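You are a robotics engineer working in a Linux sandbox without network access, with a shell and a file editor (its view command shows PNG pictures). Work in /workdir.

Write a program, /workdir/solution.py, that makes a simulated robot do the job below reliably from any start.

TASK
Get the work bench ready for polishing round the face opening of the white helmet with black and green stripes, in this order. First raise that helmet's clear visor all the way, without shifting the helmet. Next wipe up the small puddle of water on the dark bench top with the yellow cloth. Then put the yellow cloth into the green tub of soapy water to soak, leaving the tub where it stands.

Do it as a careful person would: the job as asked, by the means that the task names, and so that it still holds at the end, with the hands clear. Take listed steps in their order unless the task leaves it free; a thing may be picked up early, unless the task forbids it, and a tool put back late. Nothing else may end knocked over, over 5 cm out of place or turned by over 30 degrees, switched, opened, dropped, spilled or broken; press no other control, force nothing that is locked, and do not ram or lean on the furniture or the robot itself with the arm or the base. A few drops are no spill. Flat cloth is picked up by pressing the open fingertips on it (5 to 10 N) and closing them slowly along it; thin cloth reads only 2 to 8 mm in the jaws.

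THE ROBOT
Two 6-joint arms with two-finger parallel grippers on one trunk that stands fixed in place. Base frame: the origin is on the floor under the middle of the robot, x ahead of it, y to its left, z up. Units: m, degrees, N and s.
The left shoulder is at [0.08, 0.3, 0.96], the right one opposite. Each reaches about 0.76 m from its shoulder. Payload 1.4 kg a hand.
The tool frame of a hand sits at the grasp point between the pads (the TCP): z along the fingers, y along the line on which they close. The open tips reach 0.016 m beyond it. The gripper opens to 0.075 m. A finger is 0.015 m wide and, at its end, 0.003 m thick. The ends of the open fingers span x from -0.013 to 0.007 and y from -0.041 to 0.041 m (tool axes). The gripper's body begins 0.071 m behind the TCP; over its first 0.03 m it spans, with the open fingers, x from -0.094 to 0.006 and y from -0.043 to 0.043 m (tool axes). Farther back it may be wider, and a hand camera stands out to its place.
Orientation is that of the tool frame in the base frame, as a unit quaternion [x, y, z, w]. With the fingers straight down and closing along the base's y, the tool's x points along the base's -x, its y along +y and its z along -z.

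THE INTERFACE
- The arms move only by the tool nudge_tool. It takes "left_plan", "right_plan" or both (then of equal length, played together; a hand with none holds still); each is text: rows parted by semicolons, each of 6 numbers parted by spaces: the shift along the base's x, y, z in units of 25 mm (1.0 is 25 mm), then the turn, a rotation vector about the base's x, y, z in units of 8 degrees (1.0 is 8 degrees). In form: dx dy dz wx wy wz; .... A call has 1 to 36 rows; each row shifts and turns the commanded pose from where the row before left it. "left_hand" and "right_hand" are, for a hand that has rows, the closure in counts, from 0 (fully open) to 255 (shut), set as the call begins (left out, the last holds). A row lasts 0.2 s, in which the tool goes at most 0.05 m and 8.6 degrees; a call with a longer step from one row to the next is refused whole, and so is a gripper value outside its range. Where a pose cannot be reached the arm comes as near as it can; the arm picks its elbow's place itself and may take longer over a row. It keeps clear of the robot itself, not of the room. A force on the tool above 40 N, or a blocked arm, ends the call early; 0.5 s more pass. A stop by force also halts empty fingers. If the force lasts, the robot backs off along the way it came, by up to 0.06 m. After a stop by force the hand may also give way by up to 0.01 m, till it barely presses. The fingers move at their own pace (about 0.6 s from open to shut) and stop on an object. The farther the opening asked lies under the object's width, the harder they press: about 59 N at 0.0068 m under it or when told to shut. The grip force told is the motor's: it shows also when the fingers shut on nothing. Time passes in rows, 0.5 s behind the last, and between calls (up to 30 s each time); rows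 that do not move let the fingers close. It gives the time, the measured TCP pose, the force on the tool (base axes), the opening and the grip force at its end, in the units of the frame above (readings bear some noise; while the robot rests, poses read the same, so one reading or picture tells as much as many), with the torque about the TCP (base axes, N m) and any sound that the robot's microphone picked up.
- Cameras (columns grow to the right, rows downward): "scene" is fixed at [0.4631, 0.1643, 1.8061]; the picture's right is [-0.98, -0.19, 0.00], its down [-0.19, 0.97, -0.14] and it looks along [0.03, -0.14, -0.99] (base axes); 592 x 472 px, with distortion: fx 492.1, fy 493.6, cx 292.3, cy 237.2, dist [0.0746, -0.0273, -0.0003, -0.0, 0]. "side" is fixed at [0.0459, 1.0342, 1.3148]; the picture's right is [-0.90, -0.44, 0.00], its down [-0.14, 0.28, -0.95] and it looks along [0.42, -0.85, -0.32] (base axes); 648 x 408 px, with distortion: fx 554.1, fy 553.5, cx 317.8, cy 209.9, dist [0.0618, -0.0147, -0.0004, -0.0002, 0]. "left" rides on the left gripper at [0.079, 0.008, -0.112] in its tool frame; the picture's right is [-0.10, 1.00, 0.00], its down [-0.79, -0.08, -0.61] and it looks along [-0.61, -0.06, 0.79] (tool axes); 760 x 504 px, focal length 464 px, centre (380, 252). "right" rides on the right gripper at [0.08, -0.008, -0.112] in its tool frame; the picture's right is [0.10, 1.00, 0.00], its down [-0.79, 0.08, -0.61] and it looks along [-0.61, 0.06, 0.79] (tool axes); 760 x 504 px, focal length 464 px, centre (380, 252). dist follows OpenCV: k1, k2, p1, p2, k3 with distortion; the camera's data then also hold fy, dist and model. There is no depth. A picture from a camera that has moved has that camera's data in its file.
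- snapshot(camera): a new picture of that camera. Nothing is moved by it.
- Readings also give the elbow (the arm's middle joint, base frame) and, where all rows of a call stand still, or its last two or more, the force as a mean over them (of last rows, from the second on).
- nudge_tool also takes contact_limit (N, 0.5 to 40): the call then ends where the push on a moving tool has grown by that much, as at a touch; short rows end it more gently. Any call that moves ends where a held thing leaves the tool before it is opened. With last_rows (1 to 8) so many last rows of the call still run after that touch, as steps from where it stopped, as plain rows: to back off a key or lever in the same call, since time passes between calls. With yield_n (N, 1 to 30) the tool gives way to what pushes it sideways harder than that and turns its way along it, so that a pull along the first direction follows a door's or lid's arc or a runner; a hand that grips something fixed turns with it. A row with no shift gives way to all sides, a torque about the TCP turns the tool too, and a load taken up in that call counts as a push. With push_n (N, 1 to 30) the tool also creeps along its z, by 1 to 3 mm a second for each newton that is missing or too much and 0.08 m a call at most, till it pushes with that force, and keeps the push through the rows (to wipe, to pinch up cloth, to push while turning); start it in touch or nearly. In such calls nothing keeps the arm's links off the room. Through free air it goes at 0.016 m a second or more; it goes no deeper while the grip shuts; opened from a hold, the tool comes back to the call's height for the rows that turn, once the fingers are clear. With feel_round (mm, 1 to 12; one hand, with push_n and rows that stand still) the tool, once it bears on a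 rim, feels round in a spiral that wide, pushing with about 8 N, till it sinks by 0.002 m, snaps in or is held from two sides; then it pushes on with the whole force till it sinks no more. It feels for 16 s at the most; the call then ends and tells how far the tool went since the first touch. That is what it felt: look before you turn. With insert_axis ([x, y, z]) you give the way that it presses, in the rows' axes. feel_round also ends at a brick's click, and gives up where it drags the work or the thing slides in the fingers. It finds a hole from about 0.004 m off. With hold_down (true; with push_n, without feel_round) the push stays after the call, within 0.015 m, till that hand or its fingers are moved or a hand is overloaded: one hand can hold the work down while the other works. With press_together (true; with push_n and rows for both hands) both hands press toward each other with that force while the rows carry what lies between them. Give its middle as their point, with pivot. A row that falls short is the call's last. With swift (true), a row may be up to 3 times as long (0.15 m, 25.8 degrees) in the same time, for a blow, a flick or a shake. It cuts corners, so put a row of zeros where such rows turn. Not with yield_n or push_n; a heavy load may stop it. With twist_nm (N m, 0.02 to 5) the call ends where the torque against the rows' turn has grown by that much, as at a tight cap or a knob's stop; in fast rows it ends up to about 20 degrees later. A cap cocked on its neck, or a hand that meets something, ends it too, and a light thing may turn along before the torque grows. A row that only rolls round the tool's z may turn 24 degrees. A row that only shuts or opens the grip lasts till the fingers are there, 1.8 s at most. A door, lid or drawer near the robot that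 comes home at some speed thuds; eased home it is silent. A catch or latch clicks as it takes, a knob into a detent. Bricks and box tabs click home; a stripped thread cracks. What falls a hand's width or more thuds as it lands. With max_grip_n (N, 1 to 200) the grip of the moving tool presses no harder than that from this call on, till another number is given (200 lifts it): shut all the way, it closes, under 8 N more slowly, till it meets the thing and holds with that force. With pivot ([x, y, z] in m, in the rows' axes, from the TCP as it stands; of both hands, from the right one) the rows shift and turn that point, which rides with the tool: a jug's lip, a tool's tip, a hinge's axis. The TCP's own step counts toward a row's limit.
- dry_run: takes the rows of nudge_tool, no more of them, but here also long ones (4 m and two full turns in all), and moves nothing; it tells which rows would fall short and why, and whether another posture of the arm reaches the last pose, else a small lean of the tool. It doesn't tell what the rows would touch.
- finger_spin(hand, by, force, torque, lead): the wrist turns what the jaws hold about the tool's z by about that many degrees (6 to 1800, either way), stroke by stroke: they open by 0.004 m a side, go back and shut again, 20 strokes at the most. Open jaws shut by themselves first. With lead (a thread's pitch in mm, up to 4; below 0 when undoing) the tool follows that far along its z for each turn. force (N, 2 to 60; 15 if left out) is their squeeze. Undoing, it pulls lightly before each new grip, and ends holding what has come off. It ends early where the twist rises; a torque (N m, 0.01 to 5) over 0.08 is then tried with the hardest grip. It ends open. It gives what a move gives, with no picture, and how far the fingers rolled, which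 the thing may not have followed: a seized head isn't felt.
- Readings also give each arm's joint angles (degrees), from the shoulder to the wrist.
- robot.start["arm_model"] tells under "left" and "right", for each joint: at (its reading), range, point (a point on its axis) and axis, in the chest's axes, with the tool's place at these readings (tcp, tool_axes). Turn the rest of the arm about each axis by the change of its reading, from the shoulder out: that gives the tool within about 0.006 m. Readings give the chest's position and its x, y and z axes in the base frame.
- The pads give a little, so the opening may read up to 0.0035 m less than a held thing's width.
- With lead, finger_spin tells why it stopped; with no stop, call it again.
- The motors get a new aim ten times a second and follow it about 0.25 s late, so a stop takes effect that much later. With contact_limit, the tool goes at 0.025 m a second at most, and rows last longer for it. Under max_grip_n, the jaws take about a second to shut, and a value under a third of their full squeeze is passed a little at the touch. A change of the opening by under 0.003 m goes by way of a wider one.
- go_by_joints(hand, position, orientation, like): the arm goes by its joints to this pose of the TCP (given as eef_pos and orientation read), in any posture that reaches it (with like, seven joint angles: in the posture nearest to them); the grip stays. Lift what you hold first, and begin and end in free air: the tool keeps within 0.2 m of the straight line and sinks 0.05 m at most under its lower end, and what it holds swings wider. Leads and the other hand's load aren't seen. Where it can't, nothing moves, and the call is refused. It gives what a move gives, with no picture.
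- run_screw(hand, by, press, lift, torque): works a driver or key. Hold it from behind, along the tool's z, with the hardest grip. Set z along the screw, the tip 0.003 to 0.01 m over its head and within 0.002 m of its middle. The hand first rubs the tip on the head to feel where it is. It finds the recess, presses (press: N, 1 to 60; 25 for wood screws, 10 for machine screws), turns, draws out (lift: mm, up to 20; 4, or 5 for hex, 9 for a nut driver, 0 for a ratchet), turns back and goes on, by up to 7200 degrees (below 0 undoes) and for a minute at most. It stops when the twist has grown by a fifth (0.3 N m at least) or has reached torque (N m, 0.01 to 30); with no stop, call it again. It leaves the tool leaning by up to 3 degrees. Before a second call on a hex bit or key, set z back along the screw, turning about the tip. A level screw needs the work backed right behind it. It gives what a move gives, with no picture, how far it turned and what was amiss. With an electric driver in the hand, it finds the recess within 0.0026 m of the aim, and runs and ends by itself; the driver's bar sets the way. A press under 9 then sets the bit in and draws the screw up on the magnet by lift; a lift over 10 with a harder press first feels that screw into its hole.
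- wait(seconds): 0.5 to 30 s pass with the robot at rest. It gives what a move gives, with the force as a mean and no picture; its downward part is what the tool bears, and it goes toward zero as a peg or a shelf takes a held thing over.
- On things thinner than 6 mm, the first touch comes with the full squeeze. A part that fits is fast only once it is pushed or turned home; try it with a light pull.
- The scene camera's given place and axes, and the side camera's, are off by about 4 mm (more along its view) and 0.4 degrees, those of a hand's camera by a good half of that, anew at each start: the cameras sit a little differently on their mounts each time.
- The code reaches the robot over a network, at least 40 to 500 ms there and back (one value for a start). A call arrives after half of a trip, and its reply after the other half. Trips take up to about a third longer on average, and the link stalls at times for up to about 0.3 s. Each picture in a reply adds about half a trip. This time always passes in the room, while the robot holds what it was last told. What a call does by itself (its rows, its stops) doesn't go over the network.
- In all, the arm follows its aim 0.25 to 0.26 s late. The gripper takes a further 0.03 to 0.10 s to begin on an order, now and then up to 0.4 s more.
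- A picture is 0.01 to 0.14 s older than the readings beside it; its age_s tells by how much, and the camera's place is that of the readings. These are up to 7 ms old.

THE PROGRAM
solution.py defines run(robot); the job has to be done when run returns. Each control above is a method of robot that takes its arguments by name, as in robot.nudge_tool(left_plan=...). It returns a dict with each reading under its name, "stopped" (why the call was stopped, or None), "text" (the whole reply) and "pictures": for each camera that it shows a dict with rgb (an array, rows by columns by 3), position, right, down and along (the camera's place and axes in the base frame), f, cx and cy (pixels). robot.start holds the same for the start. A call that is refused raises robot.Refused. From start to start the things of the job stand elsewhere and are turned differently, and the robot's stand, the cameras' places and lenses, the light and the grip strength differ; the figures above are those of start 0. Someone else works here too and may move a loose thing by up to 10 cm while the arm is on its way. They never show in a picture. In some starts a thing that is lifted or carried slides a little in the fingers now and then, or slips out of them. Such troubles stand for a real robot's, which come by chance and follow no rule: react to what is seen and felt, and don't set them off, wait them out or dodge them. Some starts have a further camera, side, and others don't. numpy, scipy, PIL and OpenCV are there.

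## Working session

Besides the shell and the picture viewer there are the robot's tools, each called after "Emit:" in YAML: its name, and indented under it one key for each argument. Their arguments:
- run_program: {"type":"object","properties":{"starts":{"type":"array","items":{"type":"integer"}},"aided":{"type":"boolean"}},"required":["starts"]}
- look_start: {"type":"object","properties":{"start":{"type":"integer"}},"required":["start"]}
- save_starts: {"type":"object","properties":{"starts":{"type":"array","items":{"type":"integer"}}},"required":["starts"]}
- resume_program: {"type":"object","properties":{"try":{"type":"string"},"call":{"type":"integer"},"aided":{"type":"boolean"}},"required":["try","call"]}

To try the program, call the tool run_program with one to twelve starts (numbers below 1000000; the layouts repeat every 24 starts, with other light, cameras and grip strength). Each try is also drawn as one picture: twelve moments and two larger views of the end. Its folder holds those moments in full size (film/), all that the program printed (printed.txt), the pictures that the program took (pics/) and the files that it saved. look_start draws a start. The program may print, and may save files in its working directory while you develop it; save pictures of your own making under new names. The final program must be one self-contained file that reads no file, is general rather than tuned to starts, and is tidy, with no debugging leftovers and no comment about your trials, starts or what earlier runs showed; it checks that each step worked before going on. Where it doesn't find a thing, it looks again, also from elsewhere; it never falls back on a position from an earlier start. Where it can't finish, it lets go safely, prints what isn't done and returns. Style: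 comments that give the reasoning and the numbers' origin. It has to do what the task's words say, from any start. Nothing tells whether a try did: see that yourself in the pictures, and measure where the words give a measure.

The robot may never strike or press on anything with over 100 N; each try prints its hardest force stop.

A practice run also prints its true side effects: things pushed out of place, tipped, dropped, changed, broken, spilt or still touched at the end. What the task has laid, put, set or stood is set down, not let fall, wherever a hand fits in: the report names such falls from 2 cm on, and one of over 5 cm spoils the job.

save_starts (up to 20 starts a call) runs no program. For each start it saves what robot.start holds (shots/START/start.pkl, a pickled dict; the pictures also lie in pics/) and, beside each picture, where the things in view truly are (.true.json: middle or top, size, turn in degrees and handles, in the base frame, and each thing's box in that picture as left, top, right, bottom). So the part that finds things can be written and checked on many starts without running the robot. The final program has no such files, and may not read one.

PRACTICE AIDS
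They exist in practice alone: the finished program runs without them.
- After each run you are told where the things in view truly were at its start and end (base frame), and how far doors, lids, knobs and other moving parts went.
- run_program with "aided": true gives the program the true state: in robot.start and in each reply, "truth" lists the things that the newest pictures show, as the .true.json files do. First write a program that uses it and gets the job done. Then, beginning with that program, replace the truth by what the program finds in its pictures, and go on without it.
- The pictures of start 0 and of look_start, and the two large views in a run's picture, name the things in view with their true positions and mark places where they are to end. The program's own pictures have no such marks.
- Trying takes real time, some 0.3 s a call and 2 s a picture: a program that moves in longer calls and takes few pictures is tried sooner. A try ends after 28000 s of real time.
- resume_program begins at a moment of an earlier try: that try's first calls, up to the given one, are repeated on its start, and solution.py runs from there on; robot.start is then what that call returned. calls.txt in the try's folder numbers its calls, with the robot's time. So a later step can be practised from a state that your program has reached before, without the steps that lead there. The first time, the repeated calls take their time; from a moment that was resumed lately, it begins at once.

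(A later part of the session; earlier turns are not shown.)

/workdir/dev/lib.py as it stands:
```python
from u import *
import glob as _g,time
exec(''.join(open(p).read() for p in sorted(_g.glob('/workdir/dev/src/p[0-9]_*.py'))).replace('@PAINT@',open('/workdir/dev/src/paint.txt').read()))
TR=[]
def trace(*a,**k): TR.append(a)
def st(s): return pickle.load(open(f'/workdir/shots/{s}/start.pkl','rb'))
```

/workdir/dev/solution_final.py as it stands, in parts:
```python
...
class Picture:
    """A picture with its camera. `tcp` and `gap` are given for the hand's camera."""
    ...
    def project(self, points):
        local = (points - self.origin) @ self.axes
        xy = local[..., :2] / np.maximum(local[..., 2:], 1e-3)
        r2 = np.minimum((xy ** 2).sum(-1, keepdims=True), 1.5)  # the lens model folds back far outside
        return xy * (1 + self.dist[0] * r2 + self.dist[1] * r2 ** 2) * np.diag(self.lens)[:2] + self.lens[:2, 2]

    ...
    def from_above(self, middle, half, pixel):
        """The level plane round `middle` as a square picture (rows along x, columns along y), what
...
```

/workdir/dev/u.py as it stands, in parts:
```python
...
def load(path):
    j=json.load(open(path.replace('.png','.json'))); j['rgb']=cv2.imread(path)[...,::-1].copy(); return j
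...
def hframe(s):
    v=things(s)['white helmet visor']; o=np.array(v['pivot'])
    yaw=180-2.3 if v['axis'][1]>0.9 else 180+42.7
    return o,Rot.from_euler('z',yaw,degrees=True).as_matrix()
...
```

View /workdir/dev/z.png

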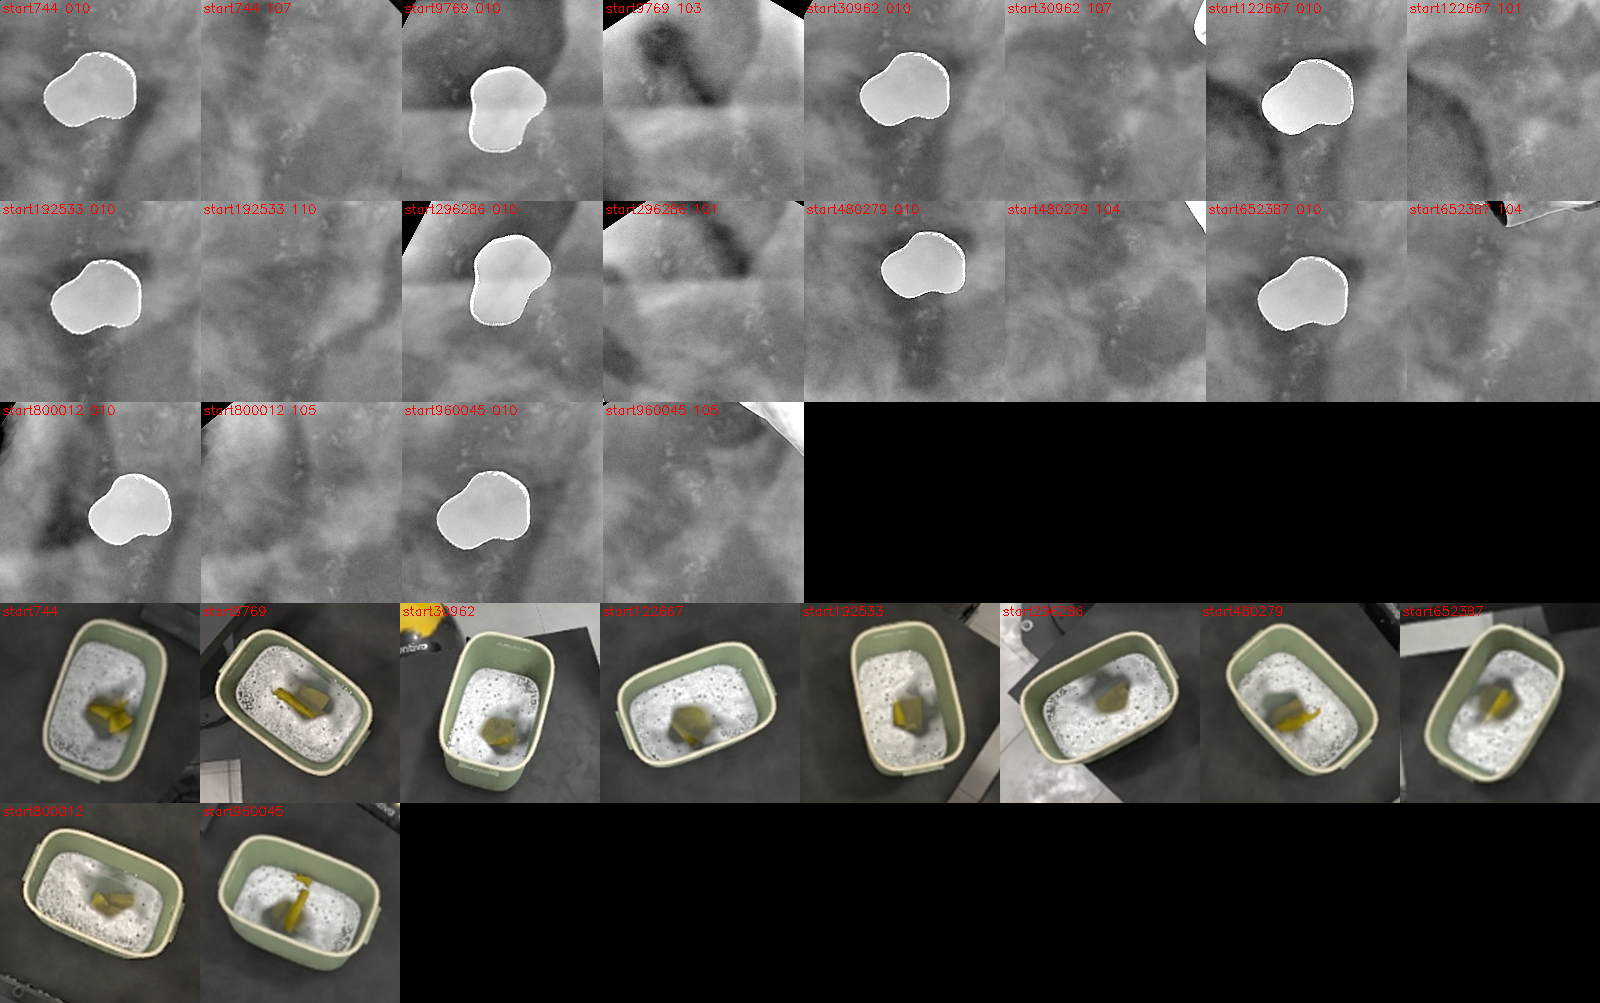

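```bash
cd /workdir; cat solution.py
```

```text
"""Raise the helmet's visor, wipe up the puddle with the yellow cloth, put the cloth to soak.

The left arm does the work; the right one only gets out of the way. The fixed cameras tell
roughly where things are, and the hand's camera checks each of them just before it is touched.
Lengths are in m and angles in degrees, in the base frame unless something else is said.
"""
import itertools

import cv2
import numpy as np
from scipy import ndimage
from scipy.spatial.transform import Rotation

BENCH = 0.75  # height of the bench top
X, Y, Z = np.eye(3)
SHUT, OPEN = 255, 0  # gripper counts
EMPTY = 0.001  # shut on nothing the jaws read 0, on cloth 0.002 or more
FINGERTIP = 0.016  # beyond the TCP
CAMERA = np.array([0.079, 0.008, -0.112])  # the left hand's, in the tool frame


class Unfinished(Exception):
    """A step cannot be done; the text says why."""


class Slipped(Exception):
    """The cloth has left the fingers."""


def about(axis, degrees):
    """Rotation matrix for a turn about a unit axis (Rodrigues' formula)."""
    k = np.array([[0, -axis[2], axis[1]], [axis[2], 0, -axis[0]], [-axis[1], axis[0], 0]])
    angle = np.radians(degrees)
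    return np.eye(3) + np.sin(angle) * k + (1 - np.cos(angle)) * k @ k


def turn_between(old, new):
    """Rotation vector that takes one orientation to another."""
    return Rotation.from_matrix(new @ old.T).as_rotvec(degrees=True)


def tool(heading, tilt, roll):
    """Fingers leaning from straight down (tilt 0) to level (90) toward a heading, then rolled."""
    return about(Z, heading) @ about(Y, 180 - tilt) @ about(Z, roll)


def bearing(vector):
    return np.degrees(np.arctan2(vector[1], vector[0]))


def wrap(degrees, period=360):
    return (degrees + period / 2) % period - period / 2


def length(vector):
    return np.linalg.norm(vector, axis=-1)


def at_height(point, height):
    return np.array([point[0], point[1], height])


def grid(*axes):
    """All combinations of the given values, one to a row."""
    return np.stack(np.meshgrid(*axes, indexing="ij"), -1).reshape(-1, len(axes))


# ---------------------------------------------------------------------------------- the arm

def hand_outline(gap):
    """Points along the edges of the hand, about 1 cm apart, in the tool frame.

    The fingers are wedges and the body a box, sized as in the gripper's data; the
    wrist and the camera on its stalk are sized from pictures of the hand.
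    """
    edges = []
    for side in (-1, 1):
        tip, root = side * (gap / 2 + 0.003), side * (gap / 2 + 0.035)
        edges += [((0.007, tip, 0.016), (0.006, root, -0.071)),
                  ((-0.013, tip, 0.016), (-0.094, root, -0.071)),
                  ((0.006, side * 0.043, -0.071), (-0.094, side * 0.043, -0.071)),
                  ((0.006, side * 0.043, -0.101), (-0.094, side * 0.043, -0.101)),
                  ((0.0, side * 0.008, -0.13), (0.07, side * 0.008, -0.12)),
                  ((0.062, side * 0.022, -0.1), (0.098, side * 0.022, -0.11)),
                  ((0.098, side * 0.022, -0.11), (0.1, side * 0.022, -0.135))]
    for x in (0.006, -0.094):
        edges += [((x, -0.043, -0.071), (x, 0.043, -0.071))]
    for x, y in ((-0.009, 0), (-0.079, 0), (-0.044, 0.035), (-0.044, -0.035)):
        edges += [((x, y, -0.1), (x, y, -0.2))]
    return np.vstack([np.linspace(a, b, 2 + int(length(np.subtract(a, b)) / 0.01)) for a, b in edges])


class Chain:
    """The arm's kinematics, from the model that the robot hands over at the start."""

    def __init__(self, start, side):
        model, chest = start["arm_model"][side], np.array(start["chest position"])
        self.used = [i for i, axis in enumerate(model["axis"]) if np.any(axis)]
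        self.at, self.limits, points, axes = (
            np.array(model[key], float)[self.used] for key in ("at", "range", "point", "axis"))
        self.points, self.axes = points + chest, axes / length(axes)[:, None]
        self.tcp = np.array(model["tcp"]) + chest
        self.rot = Rotation.from_matrix(np.array(model["tool_axes"]).T).as_matrix()

    def forward(self, joints):
        """The tool's position and orientation, and a point on and the way of each joint axis."""
        rot, shift, points, axes = np.eye(3), np.zeros(3), [], []
        for point, axis, angle in zip(self.points, self.axes, joints - self.at):
            points.append(rot @ point + shift)
            axes.append(rot @ axis)
            step = about(axis, angle)
            shift, rot = shift + rot @ (point - step @ point), rot @ step
        return rot @ self.tcp + shift, rot @ self.rot, np.array(points), np.array(axes)

    def solve(self, pos, rot, joints=None):
        """Joint angles for a pose, or None. They keep 3 degrees off the stops, where the soft
        joints would fall short."""
        if joints is None:  # begin with the starting posture, turned to face the pose
            joints = self.at + np.eye(6)[0] * self.axes[0, 2] * (self.heading(pos) - self.heading(self.tcp))
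        for _ in range(30):
            now, now_rot, points, axes = self.forward(joints)
            # A radian counts as 0.2 m, about the hand's length.
            error = np.r_[pos - now, 0.2 * np.radians(turn_between(now_rot, rot))]
            if length(error) < 3e-4:
                return joints
            jac = np.vstack([np.cross(axes, now - points).T, 0.2 * axes.T])
            step = np.degrees(np.linalg.solve(jac.T @ jac + 1e-4 * np.eye(6), jac.T @ error))
            joints = np.clip(joints + step * min(1, 30 / np.abs(step).max()),
                             self.limits[:, 0] + 3, self.limits[:, 1] - 3)
        return None

    def heading(self, pos):
        """The way that the arm's plane faces when the hand is at pos."""
        return bearing(pos - self.points[0])

    def outline(self, joints, gap):
        """Points on the hand, on the wrist's motor and on the underside of the forearm."""
        pos, rot, points, axes = self.forward(joints)
        around = np.vstack([np.eye(3), -np.eye(3)])
        motor = np.linspace(points[4] - 0.04 * axes[4], points[4] + 0.035 * axes[4], 4)
        links = np.vstack([motor, np.linspace(points[5], points[3], 5), np.linspace(points[3], points[2], 10)])
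        return np.vstack([pos + hand_outline(gap) @ rot.T, (links[:, None] + 0.035 * around).reshape(-1, 3)])


class Arm:
    """Moves one arm. Rows are steps from the commanded pose, so that pose is kept in `aim`."""

    def __init__(self, robot, side):
        self.robot, self.side, self.reading = robot, side, robot.start
        self.chain = Chain(robot.start, side)
        self.aim, self.holding = (self.pos, self.rot), False

    @property
    def pos(self):
        return np.array(self.reading[self.side + "_eef_pos"])

    @property
    def rot(self):
        return Rotation.from_quat(self.reading[self.side + "_orientation"]).as_matrix()

    @property
    def joints(self):
        return np.array(self.reading[self.side + "_joint angles"])[self.chain.used]

    @property
    def gap(self):
        return self.reading[self.side + "_finger_gap"]

    def follow(self, poses, step=0.035, rest=0, grip=None, **options):
        """Run through the poses in rows of at most `step` and 7.5 degrees, then stand for `rest`
        rows. Returns False if the call was stopped."""
        rows = []
        for pos, rot in poses:
            shift, turn = pos - self.aim[0], turn_between(self.aim[1], rot)
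            count = int(max(length(shift) / step, length(turn) / 7.5)) + 1
            rows += [np.r_[shift / 0.025, turn / 8] / count] * count
            self.aim = pos, rot
        rows += [np.zeros(6)] * rest
        if grip is not None:
            options[self.side + "_hand"] = grip
        for first in range(0, len(rows), 36):
            plan = ";".join(" ".join(f"{v:.4f}" for v in row) for row in rows[first:first + 36])
            self.reading = self.robot.nudge_tool(**{self.side + "_plan": plan}, **options)
            stopped = self.reading["stopped"]
            if stopped:
                self.reading = self.robot.wait(seconds=0.5)  # emptied fingers shut meanwhile
                self.aim = self.pos, self.rot
            if self.holding and self.gap < EMPTY:
                self.holding = False
                raise Slipped
            if stopped:
                return False
        return True

    def shift(self, by, **options):
        return self.follow([(self.aim[0] + by, self.aim[1])], **options)

    def move(self, poses, **options):
        """Follow poses through free air. Friction leaves the tool within about 8 mm and 2 degrees
        of its aim; more means that `aim` was lost (a push, a row that fell short), so the rest of
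        the way is taken from the measured pose."""
        pos, rot = poses[-1]
        for _ in range(3):
            if not self.follow(poses, **options):
                raise Unfinished(f"the {self.side} arm met something near {self.pos.round(2)}")
            if length(pos - self.pos) < 0.009 and length(turn_between(self.rot, rot)) < 2.5:
                return
            self.aim = self.pos, self.rot
            poses = poses[np.argmin([length(p - self.pos) for p, _ in poses]):]
        if length(pos - self.pos) > 0.025:
            raise Unfinished(f"the {self.side} arm does not get to {pos.round(2)}")


# ---------------------------------------------------------------------------------- pictures

# What the open and the shut fingers cover in the left hand's picture (pixels).
OPEN_FINGERS = [(246, 207), (270, 210), (270, 490), (380, 485), (385, 420), (520, 410), (494, 182), (508, 182),
                (560, 240), (685, 335), (760, 440), (760, 504), (100, 504), (40, 435), (195, 275)]
SHUT_FINGERS = [(366, 195), (386, 195), (400, 250), (492, 360), (520, 430), (520, 465), (635, 465), (650, 504),
                (150, 504), (178, 432), (240, 425), (248, 385), (345, 255)]


def white_balance(rgb):
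    """Most of this room is grey, so the mean of the nearly grey pixels is the colour cast."""
    image, gain = rgb.astype(np.float32), np.ones(3)
    pixels = image[::4, ::4].reshape(-1, 3)
    pixels = pixels[(pixels.min(1) > 25) & (pixels.max(1) < 245)]
    for tolerance in (0.5, 0.2, 0.1):
        balanced = pixels * gain
        grey = pixels[np.ptp(balanced, axis=1) < tolerance * balanced.mean(1)]
        if len(grey) > 50:
            gain = grey.mean() / grey.mean(0)
    return image * gain.astype(np.float32)


def sample(image, uv):
    """The image's values at pixel positions, interpolated."""
    if image.ndim == 3:
        return np.stack([sample(image[..., i], uv) for i in range(image.shape[2])], -1)
    return ndimage.map_coordinates(image, [uv[..., 1], uv[..., 0]], order=1, mode="nearest")


class Picture:
    """A picture with its camera. `tcp` and `gap` are given for the hand's camera."""

    def __init__(self, data, tcp=None, gap=None):
        self.rgb, self.tcp = white_balance(np.asarray(data["rgb"])), tcp
        self.grey = self.rgb.mean(2)
        self.origin = np.array(data["position"], float)
        self.axes = Rotation.from_matrix(np.array([data["right"], data["down"], data["along"]]).T).as_matrix()
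        self.lens = np.array([[data["f"], 0, data["cx"]], [0, data.get("fy", data["f"]), data["cy"]], [0, 0, 1.0]])
        self.dist = np.array(data.get("dist", np.zeros(5)), float)
        self.free = np.ones(self.grey.shape, np.uint8)
        if tcp is not None:
            cv2.fillPoly(self.free, [np.array(OPEN_FINGERS if gap > 0.03 else SHUT_FINGERS)], 0)
            self.free = cv2.erode(self.free, np.ones((21, 21), np.uint8))
        self.free[:2] = self.free[-2:] = self.free[:, :2] = self.free[:, -2:] = 0

    def project(self, points):
        local = (points - self.origin) @ self.axes
        xy = local[..., :2] / np.maximum(local[..., 2:], 1e-3)
        r2 = np.minimum((xy ** 2).sum(-1, keepdims=True), 1.5)  # the lens model folds back far outside
        return xy * (1 + self.dist[0] * r2 + self.dist[1] * r2 ** 2) * np.diag(self.lens)[:2] + self.lens[:2, 2]

    def shows(self, uv):
        """Whether pixel positions lie in the picture and beside the fingers."""
        index = np.clip(uv, 0, np.array(self.free.shape[::-1]) - 1).astype(int)
        return self.free[index[..., 1], index[..., 0]] > 0

    def onto(self, uv, height):
        """Where the pixels' rays meet a level plane."""
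        xy = cv2.undistortPoints(np.asarray(uv, float).reshape(-1, 1, 2), self.lens, self.dist).reshape(-1, 2)
        rays = np.c_[xy, np.ones(len(xy))] @ self.axes.T
        return self.origin + rays * ((height - self.origin[2]) / rays[:, 2:])

    def from_above(self, middle, half, pixel):
        """The level plane round `middle` as a square picture (rows along x, columns along y), what
        of it is in view, and the place of each pixel."""
        steps = np.arange(-half, half, pixel)
        places = (middle + grid(steps, steps, [0.0])).reshape(len(steps), len(steps), 3)
        uv = self.project(places).astype(np.float32)
        source = cv2.GaussianBlur(self.rgb, (0, 0), max(0.01, 0.4 * (pixel * self.scale(middle) - 1)))
        return cv2.remap(source, uv[..., 0], uv[..., 1], cv2.INTER_CUBIC).clip(0), self.shows(uv), places

    def scale(self, point):
        """Pixels to a metre at a point."""
        return self.lens[0, 0] / max(length(point - self.origin), 0.05)


# ---------------------------------------------------------------------------------- the helmet
# Helmet frame: origin in the middle of the visor's hinge line, x out of the face opening, z up.
# The shape, the paint and the visor's edge were measured on pictures of this model of helmet.

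HINGE_HEIGHT = 0.126  # over the bench
SHELL_AXES, SHELL_CENTRE = np.array([0.139, 0.126, 0.135]), np.array([0.004, 0, 0.007])
VISOR_STOP = 75.0  # the hinge's travel from shut to fully raised

# The paint as seen from the hinge, 3 degrees to a sign: rows from behind the crown (111 degrees
# up) to the face opening (3), columns from the helmet's right (-81) to its left (81).
PAINT = """
#D+X#################XD-.-+++---gX##################XD#
#D+X#############XXXX+-..-+XX-.-g-XX################XD#
#DD#############XXX+-.g+X+++++XXg.-+XX##############XD#
#DD##############X-...gD#X+--X#XG...-XX#############XD#
#DD##############+-...GDX++-+++XGg..-+##############XD#
#DD##############X--..g+-.-X-.-+Gg.--X###############D#
#DD##############X-.......-X-.--g...-X###############D#
#DD##############X+.....+XX--XX-....-X###############D#
#DD#############X+-....-X#X.+#X-....-+X#############XD#
#DD#############X-.....-++--X++-....-+X#############XD#
#DD#############X+-....g..-X-...g...-+##############XD#
#DD#############XX+-..gg..-X-..gg...+XX#############XD#
#DD##############X-...gg-------DG...-+X#############+D#
#DDX#############+....GD##+.-X#DGg..-+##############+D#
#DD+#############+-+-.GDXX+.+XXDGg.--+#############X+D#
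#XD+##########X#X-....Gg...++..gGg...+X############XDX#
#XD+##########XXX+-...Gg..-+-..gGg..-+XXX##########+D##
< truncated lines 318-915 >
... that the stop is met with under 1 N more.
                goal = angle + np.clip((VISOR_STOP - angle) / 2.2, 1.0, 7)
                step = (self.helmet.place(visor_edge(goal)) - edge
                        + np.clip(self.hook_depth(goal) - depth, -0.005, 0) * along)
            if not arm.follow([(arm.aim[0] + step, hook(angle))], step=0.01):
                return

    def unhook(self):
        """Unload the wrist, sink clear of the edge and draw the fingers out."""
        arm = self.arm
        along, across = self.finger_axes(arm.rot)
        free = arm.pos - 0.006 * across - 0.002 * along
        arm.follow([(free, arm.aim[1])], step=0.01)
        arm.move([(free - 0.07 * along - 0.01 * across, arm.aim[1])], step=0.02)

    def raise_visor(self):
        # With the fingers drawn out, the edge reads 0.5 to 1.5 degrees high. A low reading is put
        # down to the camera only when lifting again does not better it.
        for least in VISOR_STOP + np.array([0.2, -0.3, -1]):
            self.lift_visor(self.hook_visor())
            self.unhook()
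            self.visor = self.look_at_helmet(self.visor - 8)
            if self.visor is not None and self.visor > least:
                return
        raise Unfinished("the visor does not go all the way up")

    # ------------------------------------------------------------------ the cloth

    def downward(self, place):
        """Orientations with the fingers down, each with its roll and a cost. A lean keeps the hand
        off the tub or the beam, or lets the arm reach further."""
        heading = self.arm.chain.heading(place)
        leans = [(0, 0), *itertools.product((12, 24), range(0, 360, 45))]
        for roll, (lean, toward) in itertools.product(range(-105, 106, 15), leans):
            rot = about(about(Z, heading + toward) @ X, lean) @ tool(heading, 0, roll)
            yield rot, roll, 0.0005 * lean + 0.00002 * length(turn_between(self.arm.rot, rot))

    def plan_pinch(self):
        """Poses over and just above the cloth's middle. Closing along its longest way, both open
        fingertips land on it, and it hangs shortest afterward."""
        middle, options, overs = self.cloth.mean(0), [], {}
        for rot, roll, cost in self.downward(middle):
            if roll not in overs:
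                # The camera looks aslant; from 0.02 m behind the middle it sees all of the cloth.
                pos = at_height(middle + 0.02 * rot[:, 0], BENCH + 0.115)
                overs[roll] = pos, self.upright(pos, roll)
            width = np.std((self.cloth - middle) @ rot[:, 0])
            uneven = 0.08 * abs(rot[2, 1])  # one tip stands so much higher than the other
            options.append((cost + width + 2 * uneven, [overs[roll], (at_height(middle, ON_BENCH + 0.022), rot),
                                                        (at_height(middle, ON_BENCH), rot)]))
        plan = self.roomiest(options, 0.075)
        if plan is None:
            raise Unfinished("the cloth is out of reach")
        return plan[:2]

    def level_fingertips(self):
        """A skew of 6 degrees leaves one open fingertip 8 mm in the air, and the other one then only
        drags the cloth. A push on one tip shows as 0.3 N m about the tool's x, three times the
        wrist's friction, so the hand rocks over till that torque changes sides."""
        arm = self.arm

        def side():
            return np.sign(arm.rot[:, 0] @ arm.reading["left_wrist_torque"])

        def rock(degrees):
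            arm.follow([(arm.aim[0], arm.aim[1] @ about(X, degrees))], rest=2, push_n=7)

        first = side()
        for _ in range(7):
            rock(1.5 * first)
            if side() != first:
                return rock(-0.75 * first)
        rock(-7 * first)  # no change of sides was felt: the likeliest skew is a middling one

    def pick_cloth(self):
        arm = self.arm
        for _ in range(8):
            over, low = self.plan_pinch()
            self.travel(*over, grip=OPEN)
            expected = self.cloth.mean(0)
            self.cloth = find_cloth(self.picture(), expected)
            if self.cloth is None:
                self.cloth = self.search(find_cloth, "the yellow cloth")
                continue
            if length(self.cloth.mean(0) - expected) > 0.03:
                continue
            over, low = self.plan_pinch()
            arm.move([low], step=0.02)
            # A last look: the cloth may have been moved while the hand came down.
            seen = find_cloth(self.picture(), low[0])
            if seen is not None and length((seen.mean(0) - arm.pos)[:2]) < 0.03 and self.press(7):
                self.level_fingertips()
                arm.follow([], rest=8, push_n=7, grip=SHUT, max_grip_n=45)
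            self.rise()
            if EMPTY < arm.gap < 0.03:
                arm.holding = True
                return
        raise Unfinished("the cloth does not stay in the fingers")

    # ------------------------------------------------------------------ the puddle

    def look_for_water(self, place):
        """Water within 0.06 m of a place, down to single drops, as the hand's camera sees it from
        0.11 m beside it, where neither the fingers nor a hanging cloth hide it."""
        options = []
        for roll, side in itertools.product(range(-105, 106, 15), (-1, 1)):
            flat = tool(self.arm.chain.heading(place), 0, roll)
            pos = at_height(place + flat @ [0.04, 0.11 * side, 0], BENCH + 0.115)
            rot = flat if self.arm.chain.solve(pos, flat) is not None else self.upright(pos, roll)
            sight = np.linspace(pos + rot @ CAMERA, place, 20)
            cramped = max(0.04 - self.room(sight), 0) + max(0.02 - self.room(pos + HANGING), 0)
            options.append((cramped + 0.1 * length(rot[:, 0] - flat[:, 0]) + 0.1 * length(rot[:, 1] - flat[:, 1])
                            + 0.00005 * length(turn_between(self.arm.rot, rot)), [(pos, rot)]))
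        plan = self.roomiest(options)
        if plan is None:
            raise Unfinished("the hand cannot get a view of the puddle")
        self.travel(*plan[0], grip=None if self.arm.holding else SHUT)
        found = find_water(self.picture(), place, 0.06, (0.003, 0.005, 0.008, 0.013, 0.02, 0.028), glints=True)
        return found

    def find_puddle(self, picture):
        """A puddle in the left arm's reach that the hand's camera bears out from close by."""
        found = find_water(picture, at_height(self.arm.chain.points[0] + 0.25 * X, BENCH), 0.45, (0.018, 0.028))
        if found is None or found[1] < 0.018:  # from afar, lettering and highlights pass for smaller ones
            return None
        seen = self.look_for_water(found[0])
        # The two cameras err by about 0.01 m each, and independently.
        return seen and ((found[0] + seen[0]) / 2, max(found[1], seen[1]))

    def strokes(self, middle, reach, rot):
        """Shifts from `middle` for strokes to and fro over a disc, along and then across, less than
        a fingertip's width apart. Each ends early where the hand would meet something."""
        ends, joints = [], self.arm.chain.solve(middle, rot)
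        for way, (i, side), end in itertools.product((0, 90), enumerate(np.linspace(-0.9, 0.9, 9)), (-1, 1)):
            # Dragged over the bench, the fingertips trail their aim by 0.018 m.
            full = about(Z, way) @ [end * (-1) ** i * (reach * np.sqrt(1 - side ** 2) + 0.018), reach * side, 0]
            for part in np.linspace(1, 0, 11):
                solved = self.arm.chain.solve(middle + part * full, rot, joints)
                if solved is not None and self.clearance(solved) > 0.005:
                    break
            ends.append(part * full)
        return ends

    def rub(self, place, radius):
        """Lay the cloth on a patch of water and rub, under light pressure, to 0.01 m beyond its edge."""
        middle, reach = at_height(place, ON_BENCH), radius + 0.01
        bounds = [at_height(place, BENCH + 0.1), *(middle + reach * about(Z, way) @ X for way in range(0, 360, 60))]
        plan = self.roomiest([(cost, [(point, rot) for point in bounds]) for rot, _, cost in self.downward(place)])
        if plan is None:
            raise Unfinished("there is no room to wipe the puddle")
        rot = plan[0][1]
        strokes = self.strokes(middle, reach, rot)
        self.travel(*plan[0])
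        # The push creeps along the fingers, by 0.045 m with the arm's give, so leaning ones start back.
        self.arm.move([(middle + 0.022 * Z - 0.045 * at_height(rot[:, 2], 0), rot)], step=0.015)
        if self.press(3):
            centre = self.arm.aim
            self.arm.follow([(centre[0] + shift, rot) for shift in strokes] + [centre], step=0.022, push_n=3)
        self.rise()

    def wipe(self):
        """The first rub leaves a film that shows only where it mirrors a lamp, so a second one
        always follows. After that, whatever still shows is rubbed again."""
        self.tub = find_tub(self.picture("scene"), self.tub) or self.tub  # it may have been moved
        patch = self.water
        self.rub(*patch)
        for _ in range(5):
            self.rub(patch[0], max(patch[1], 0.015))  # a drop's place is known no better than that
            patch = self.look_for_water(self.water[0])
            if patch is None:
                return
        if patch[1] > 0.005:  # a speck that outlasts all this is a mark in the bench top
            raise Unfinished("some water stays on the bench")

    # ------------------------------------------------------------------ the tub

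    def look_into_tub(self, like):
        """From over the tub, with the camera to the side: leaning outward, it would look past it."""
        options = []
        for roll in (-100, -70, 70, 100):
            flat = tool(self.arm.chain.heading(self.tub.middle), 0, roll)
            pos = at_height(self.tub.middle + 0.04 * flat[:, 0], Tub.RIM + 0.12)
            rot = self.upright(pos, roll)
            options.append((0.00005 * length(turn_between(like, rot)) - 0.0002 * abs(roll), [(pos, rot)]))
        plan = self.roomiest(options)
        if plan is None:
            raise Unfinished("the tub is out of reach")
        self.travel(*plan[0])
        return self.picture()

    def plan_dip(self):
        """Poses from over the tub down to where the fingertips are just over the water, which stands
        0.08 m under the rim. The hanging cloth then lies in the water, and has no way to fall."""
        heading, options = self.arm.chain.heading(self.tub.middle), []
        for roll in range(-105, 106, 15):
            over = at_height(self.tub.middle, Tub.RIM + 0.12)
            high, steep = self.upright(over, roll), self.upright(self.tub.middle - 0.04 * Z, roll)
            for lean, *shift in grid([0, 8], [-0.03, -0.015, 0, 0.015, 0.03], [-0.012, 0, 0.012], [-0.042, -0.03]):
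                pos = self.tub.middle + about(Z, self.tub.yaw) @ shift
                rot = about(about(Z, heading) @ -Y, lean) @ steep
                half_way = Rotation.from_rotvec(turn_between(rot, high) / 3, degrees=True).as_matrix() @ rot
                cost = (0.1 * abs(shift[0]) + 0.3 * abs(shift[1]) + 0.6 * shift[2] + 0.0002 * lean
                        + 0.00002 * length(turn_between(self.arm.rot, high)))
                options.append((cost, [(over, high), (pos + 0.05 * Z, half_way), (pos, rot)]))
        plan = self.roomiest(options, 0.028)
        if plan is None:
            raise Unfinished("the hand does not fit into the tub")
        return plan

    def soak(self):
        arm = self.arm
        for _ in range(5):
            way = self.plan_dip()
            seen = find_tub(self.look_into_tub(way[0][1]), self.tub)
            if seen is not None and length(seen.middle - self.tub.middle) < 0.035:
                break
            self.tub = seen or self.search(find_tub, "the green tub")
        else:
            raise Unfinished("the tub is not where it was seen")
        shift = (seen.middle - self.tub.middle) / 2  # both cameras are about equally good
        way, self.tub = [(pos + shift, rot) for pos, rot in way], Tub(self.tub.middle + shift, self.tub.yaw)
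        self.travel(*way[0])
        arm.move(way[1:], step=0.02)
        arm.holding = False
        arm.follow([], rest=6, grip=160)  # 0.028 m: wide enough, and clear of the walls
        arm.move(way[1::-1], step=0.02)

    def park(self):
        """Raise the hand and turn it aside, where it touches nothing and hides little."""
        for heading in (25, 0, 50):
            pos = self.arm.chain.points[0] * [1, 1, 0] + about(Z, heading) @ [0.27, 0, 1.0]
            if self.travel(pos, tool(heading, 25, 0), must=False):
                return

    def stray_cloth(self):
        """The cloth, if some of it shows outside the tub's opening; else None."""
        pictures = [self.look_into_tub(self.arm.rot)]
        self.park()
        pictures += [self.picture(camera) for camera in self.fixed_cameras]
        for picture in pictures:
            cloth, tub = find_cloth(picture), find_tub(picture, self.tub) or self.tub
            if cloth is not None:
                outside = tub.outside(picture.onto(picture.project(cloth), Tub.RIM)) > 0.005
                if outside.sum() > 30:
                    return cloth
        return None

    # ------------------------------------------------------------------ all of it

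    def work(self):
        self.get_ready()
        self.survey()
        self.raise_visor()
        self.to_do.pop(0)
        for _ in range(5):
            self.pick_cloth()
            try:
                if len(self.to_do) == 2:
                    self.wipe()
                    self.to_do.pop(0)
                self.soak()
            except Slipped:
                print("The cloth slipped out of the fingers.")
                self.rise(max(self.arm.pos[2] + 0.04, Tub.RIM + 0.08))
            self.cloth = self.stray_cloth() if len(self.to_do) == 1 else self.search(find_cloth, "the yellow cloth")
            if self.cloth is None:
                self.to_do.pop(0)
                return
        raise Unfinished("the cloth keeps slipping")

    def let_go(self):
        """Lay the cloth back where it was taken from, and take the hand out of the way."""
        arm = self.arm
        if arm.holding:
            arm.holding = False
            over, low = self.plan_pinch()
            self.travel(*over)
            arm.move([low], step=0.02)
            arm.follow([], rest=4, grip=OPEN)
            self.rise()
        self.park()


def run(robot):
    job = Job(robot)
    try:
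        job.work()
    except (Unfinished, robot.Refused) as reason:
        print(f"Stopped: {reason}.")
        try:
            job.let_go()
        except (Unfinished, robot.Refused) as second:
            print(f"The hand stays where it is: {second}.")
    print("Not done: " + ", ".join(job.to_do) if job.to_do else "All done.")
```

```bash
cd /workdir; ls -d */ ; ls -d */*031* 2>/dev/null | head -20; cat dev/insp2.py | head -40
```

```text
dev/
pics/
runs/
shots/
start0/
runs/031_start122667
runs/031_start192533
runs/031_start296286
runs/031_start30962
runs/031_start480279
runs/031_start652387
runs/031_start744
runs/031_start800012
runs/031_start960045
runs/031_start9769
# puddle before (first close look) and after (last close look) for runs without a log
import sys,glob,json,cv2,numpy as np
from lib import *
tiles=[]
for d in sorted(sum((glob.glob('/workdir/runs/%s_*'%a) for a in sys.argv[1:]),[]),key=lambda d:(d[:18],int(d.split('start')[1]))):
    s=int(d.split('start')[1])%24; o,R=hframe(s); place=o+R@[.469,.031,-.126]
    good=[]
    for f in sorted(glob.glob(d+'/pics/*_left.png'))[1:]:
        p=Picture(load(f)); 
        if p.axes[2,2]<-0.55 and 0.9<p.origin[2]<1.04 and length((p.origin-place)[:2])<0.23 and p.shows(p.project(place)): good.append((f,p))
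    n=lambda f:int(f[-12:-9])
    sc=[n(f.replace('_scene','_left')) for f in sorted(glob.glob(d+'/pics/*_scene.png'))]
    first=good[0]; wipe=[k for k in sc if k>n(first[0])+30][0]; after=[g for g in good if n(g[0])>wipe]
    for f,p in [first]+after[:1]:
        v,_,_=p.from_above(place,0.065,0.00065); g=np.log(v.mean(2).clip(0)+8); g=g-cv2.GaussianBlur(np.minimum(g,np.median(g)+0.5),(0,0),45)
        t=cv2.cvtColor(np.clip(128+g*330,0,255).astype(np.uint8),cv2.COLOR_GRAY2BGR); cv2.putText(t,d.split('/')[-1][4:]+' '+f[-12:-9],(2,12),0,0.42,(0,0,255),1); tiles.append(t)
    print(d[-12:],[n(g[0]) for g in good],wipe)
cv2.imwrite('z.png',tile(tiles,8))
```

```bash
cd /workdir/dev; cat > chk2.py <<'E'
import glob,cv2,numpy as np
from lib import *
tiles=[]
for d,n,s in (('/workdir/runs/031_start9769','103',9769),('/workdir/runs/031_start296286','101',296286)):
    o,R=hframe(s%24); place=o+R@[.469,.031,-.126]
    for k in ('010',n):
        f=f'{d}/pics/{k}_left.png'; p=Picture(load(f)); im=cv2.imread(f)
        im=np.clip(255*(im/255.)**0.6,0,255).astype(np.uint8)
        uv=p.project(place); cv2.circle(im,tuple(int(v) for v in uv),70,(0,0,255),1)
        tiles.append(im)
cv2.imwrite('z2.png',np.vstack([np.hstack(tiles[:2]),np.hstack(tiles[2:])]))
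tiles=[]
for d,s in (('/workdir/runs/031_start9769',9769),('/workdir/runs/031_start296286',296286)):
    o,R=hframe(s%24); place=o+R@[.469,.031,-.126]
    fs=sorted(glob.glob(d+'/pics/*_scene.png')); print(fs)
    for f in (fs[0],fs[1],fs[-1]):
        p=Picture(load(f)); v,_,_=p.from_above(place,0.1,0.0005)
        t=np.clip(255*(v/255.)**0.6,0,255).astype(np.uint8)[...,::-1].copy(); cv2.putText(t,f[-13:],(2,14),0,0.5,(0,0,255),1); tiles.append(t)
cv2.imwrite('z3.png',np.vstack([np.hstack(tiles[:3]),np.hstack(tiles[3:])]))
E
python chk2.py
```

```text
['/workdir/runs/031_start9769/pics/000_scene.png', '/workdir/runs/031_start9769/pics/005_scene.png', '/workdir/runs/031_start9769/pics/006_scene.png', '/workdir/runs/031_start9769/pics/007_scene.png', '/workdir/runs/031_start9769/pics/008_scene.png', '/workdir/runs/031_start9769/pics/067_scene.png', '/workdir/runs/031_start9769/pics/116_scene.png']
['/workdir/runs/031_start296286/pics/000_scene.png', '/workdir/runs/031_start296286/pics/005_scene.png', '/workdir/runs/031_start296286/pics/006_scene.png', '/workdir/runs/031_start296286/pics/007_scene.png', '/workdir/runs/031_start296286/pics/008_scene.png', '/workdir/runs/031_start296286/pics/071_scene.png', '/workdir/runs/031_start296286/pics/117_scene.png']
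```

View /workdir/dev/z2.png

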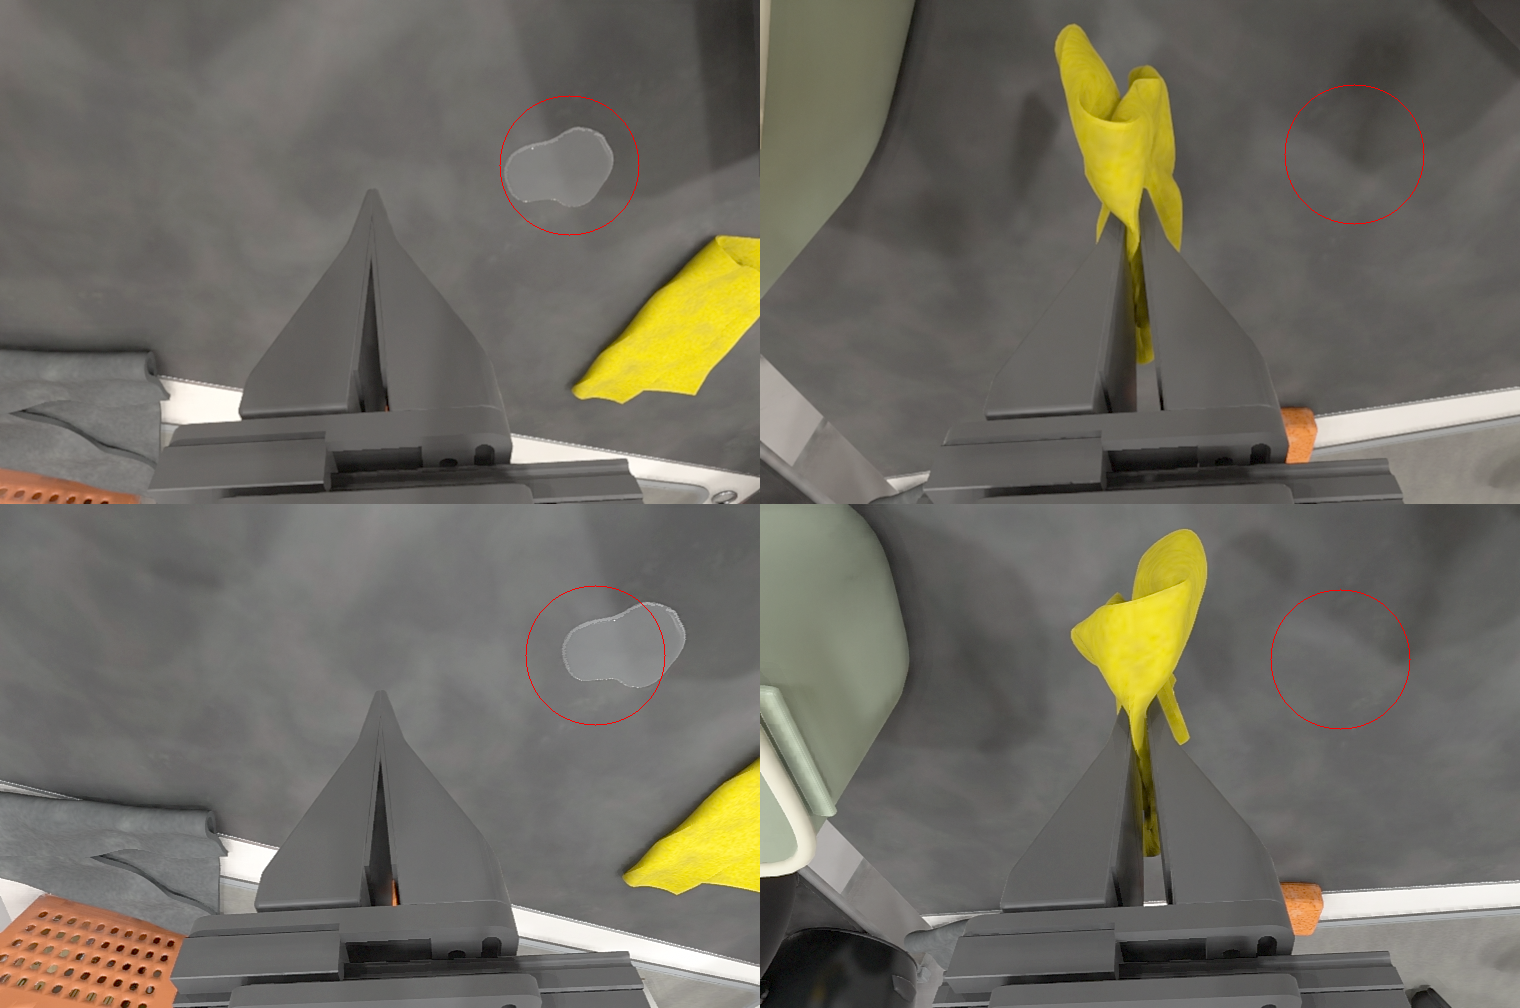

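View /workdir/dev/z3.png

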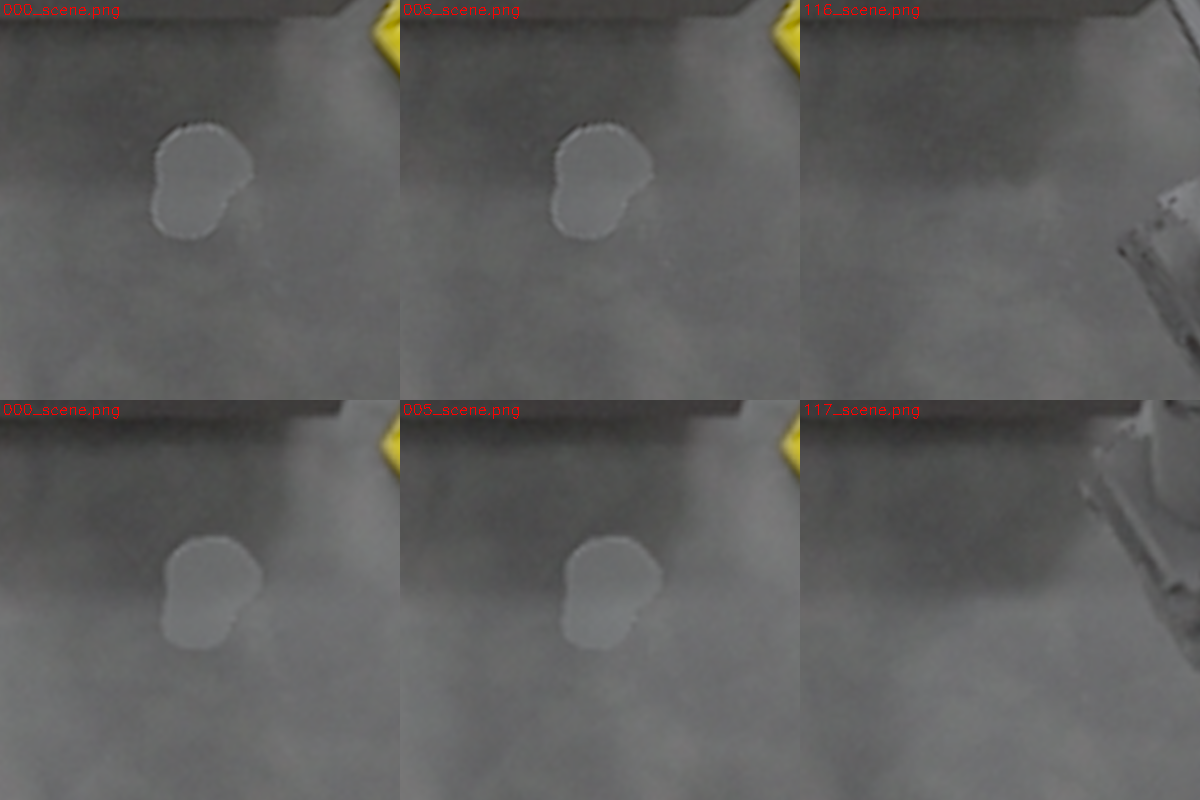

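```bash
cd /workdir; python -m py_compile solution.py && echo ok; grep -n -i -E "truth|open\(|imread|imwrite|pickle|trial|debug|start [0-9]|run [0-9]|layout" solution.py; grep -n "print(" solution.py; for d in runs/030_* runs/031_*; do echo "$d $(grep -c 'All done' $d/printed.txt)"; done
```

```text
ok
435:            def look(trial):
436:                return sample(channels, picture.project(Helmet(trial).as_seen(picture, shell.points[use])))
1177:                print("The cloth slipped out of the fingers.")
1203:        print(f"Stopped: {reason}.")
1207:            print(f"The hand stays where it is: {second}.")
1208:    print("Not done: " + ", ".join(job.to_do) if job.to_do else "All done.")
runs/030_start55 1
runs/030_start56 1
runs/030_start57 1
runs/030_start58 1
runs/030_start59 1
runs/030_start60 1
runs/030_start61 1
runs/030_start62 1
runs/030_start65 1
runs/030_start90 1
runs/031_start122667 1
runs/031_start192533 1
runs/031_start296286 1
runs/031_start30962 1
runs/031_start480279 1
runs/031_start652387 1
runs/031_start744 1
runs/031_start800012 1
runs/031_start960045 1
runs/031_start9769 1
```

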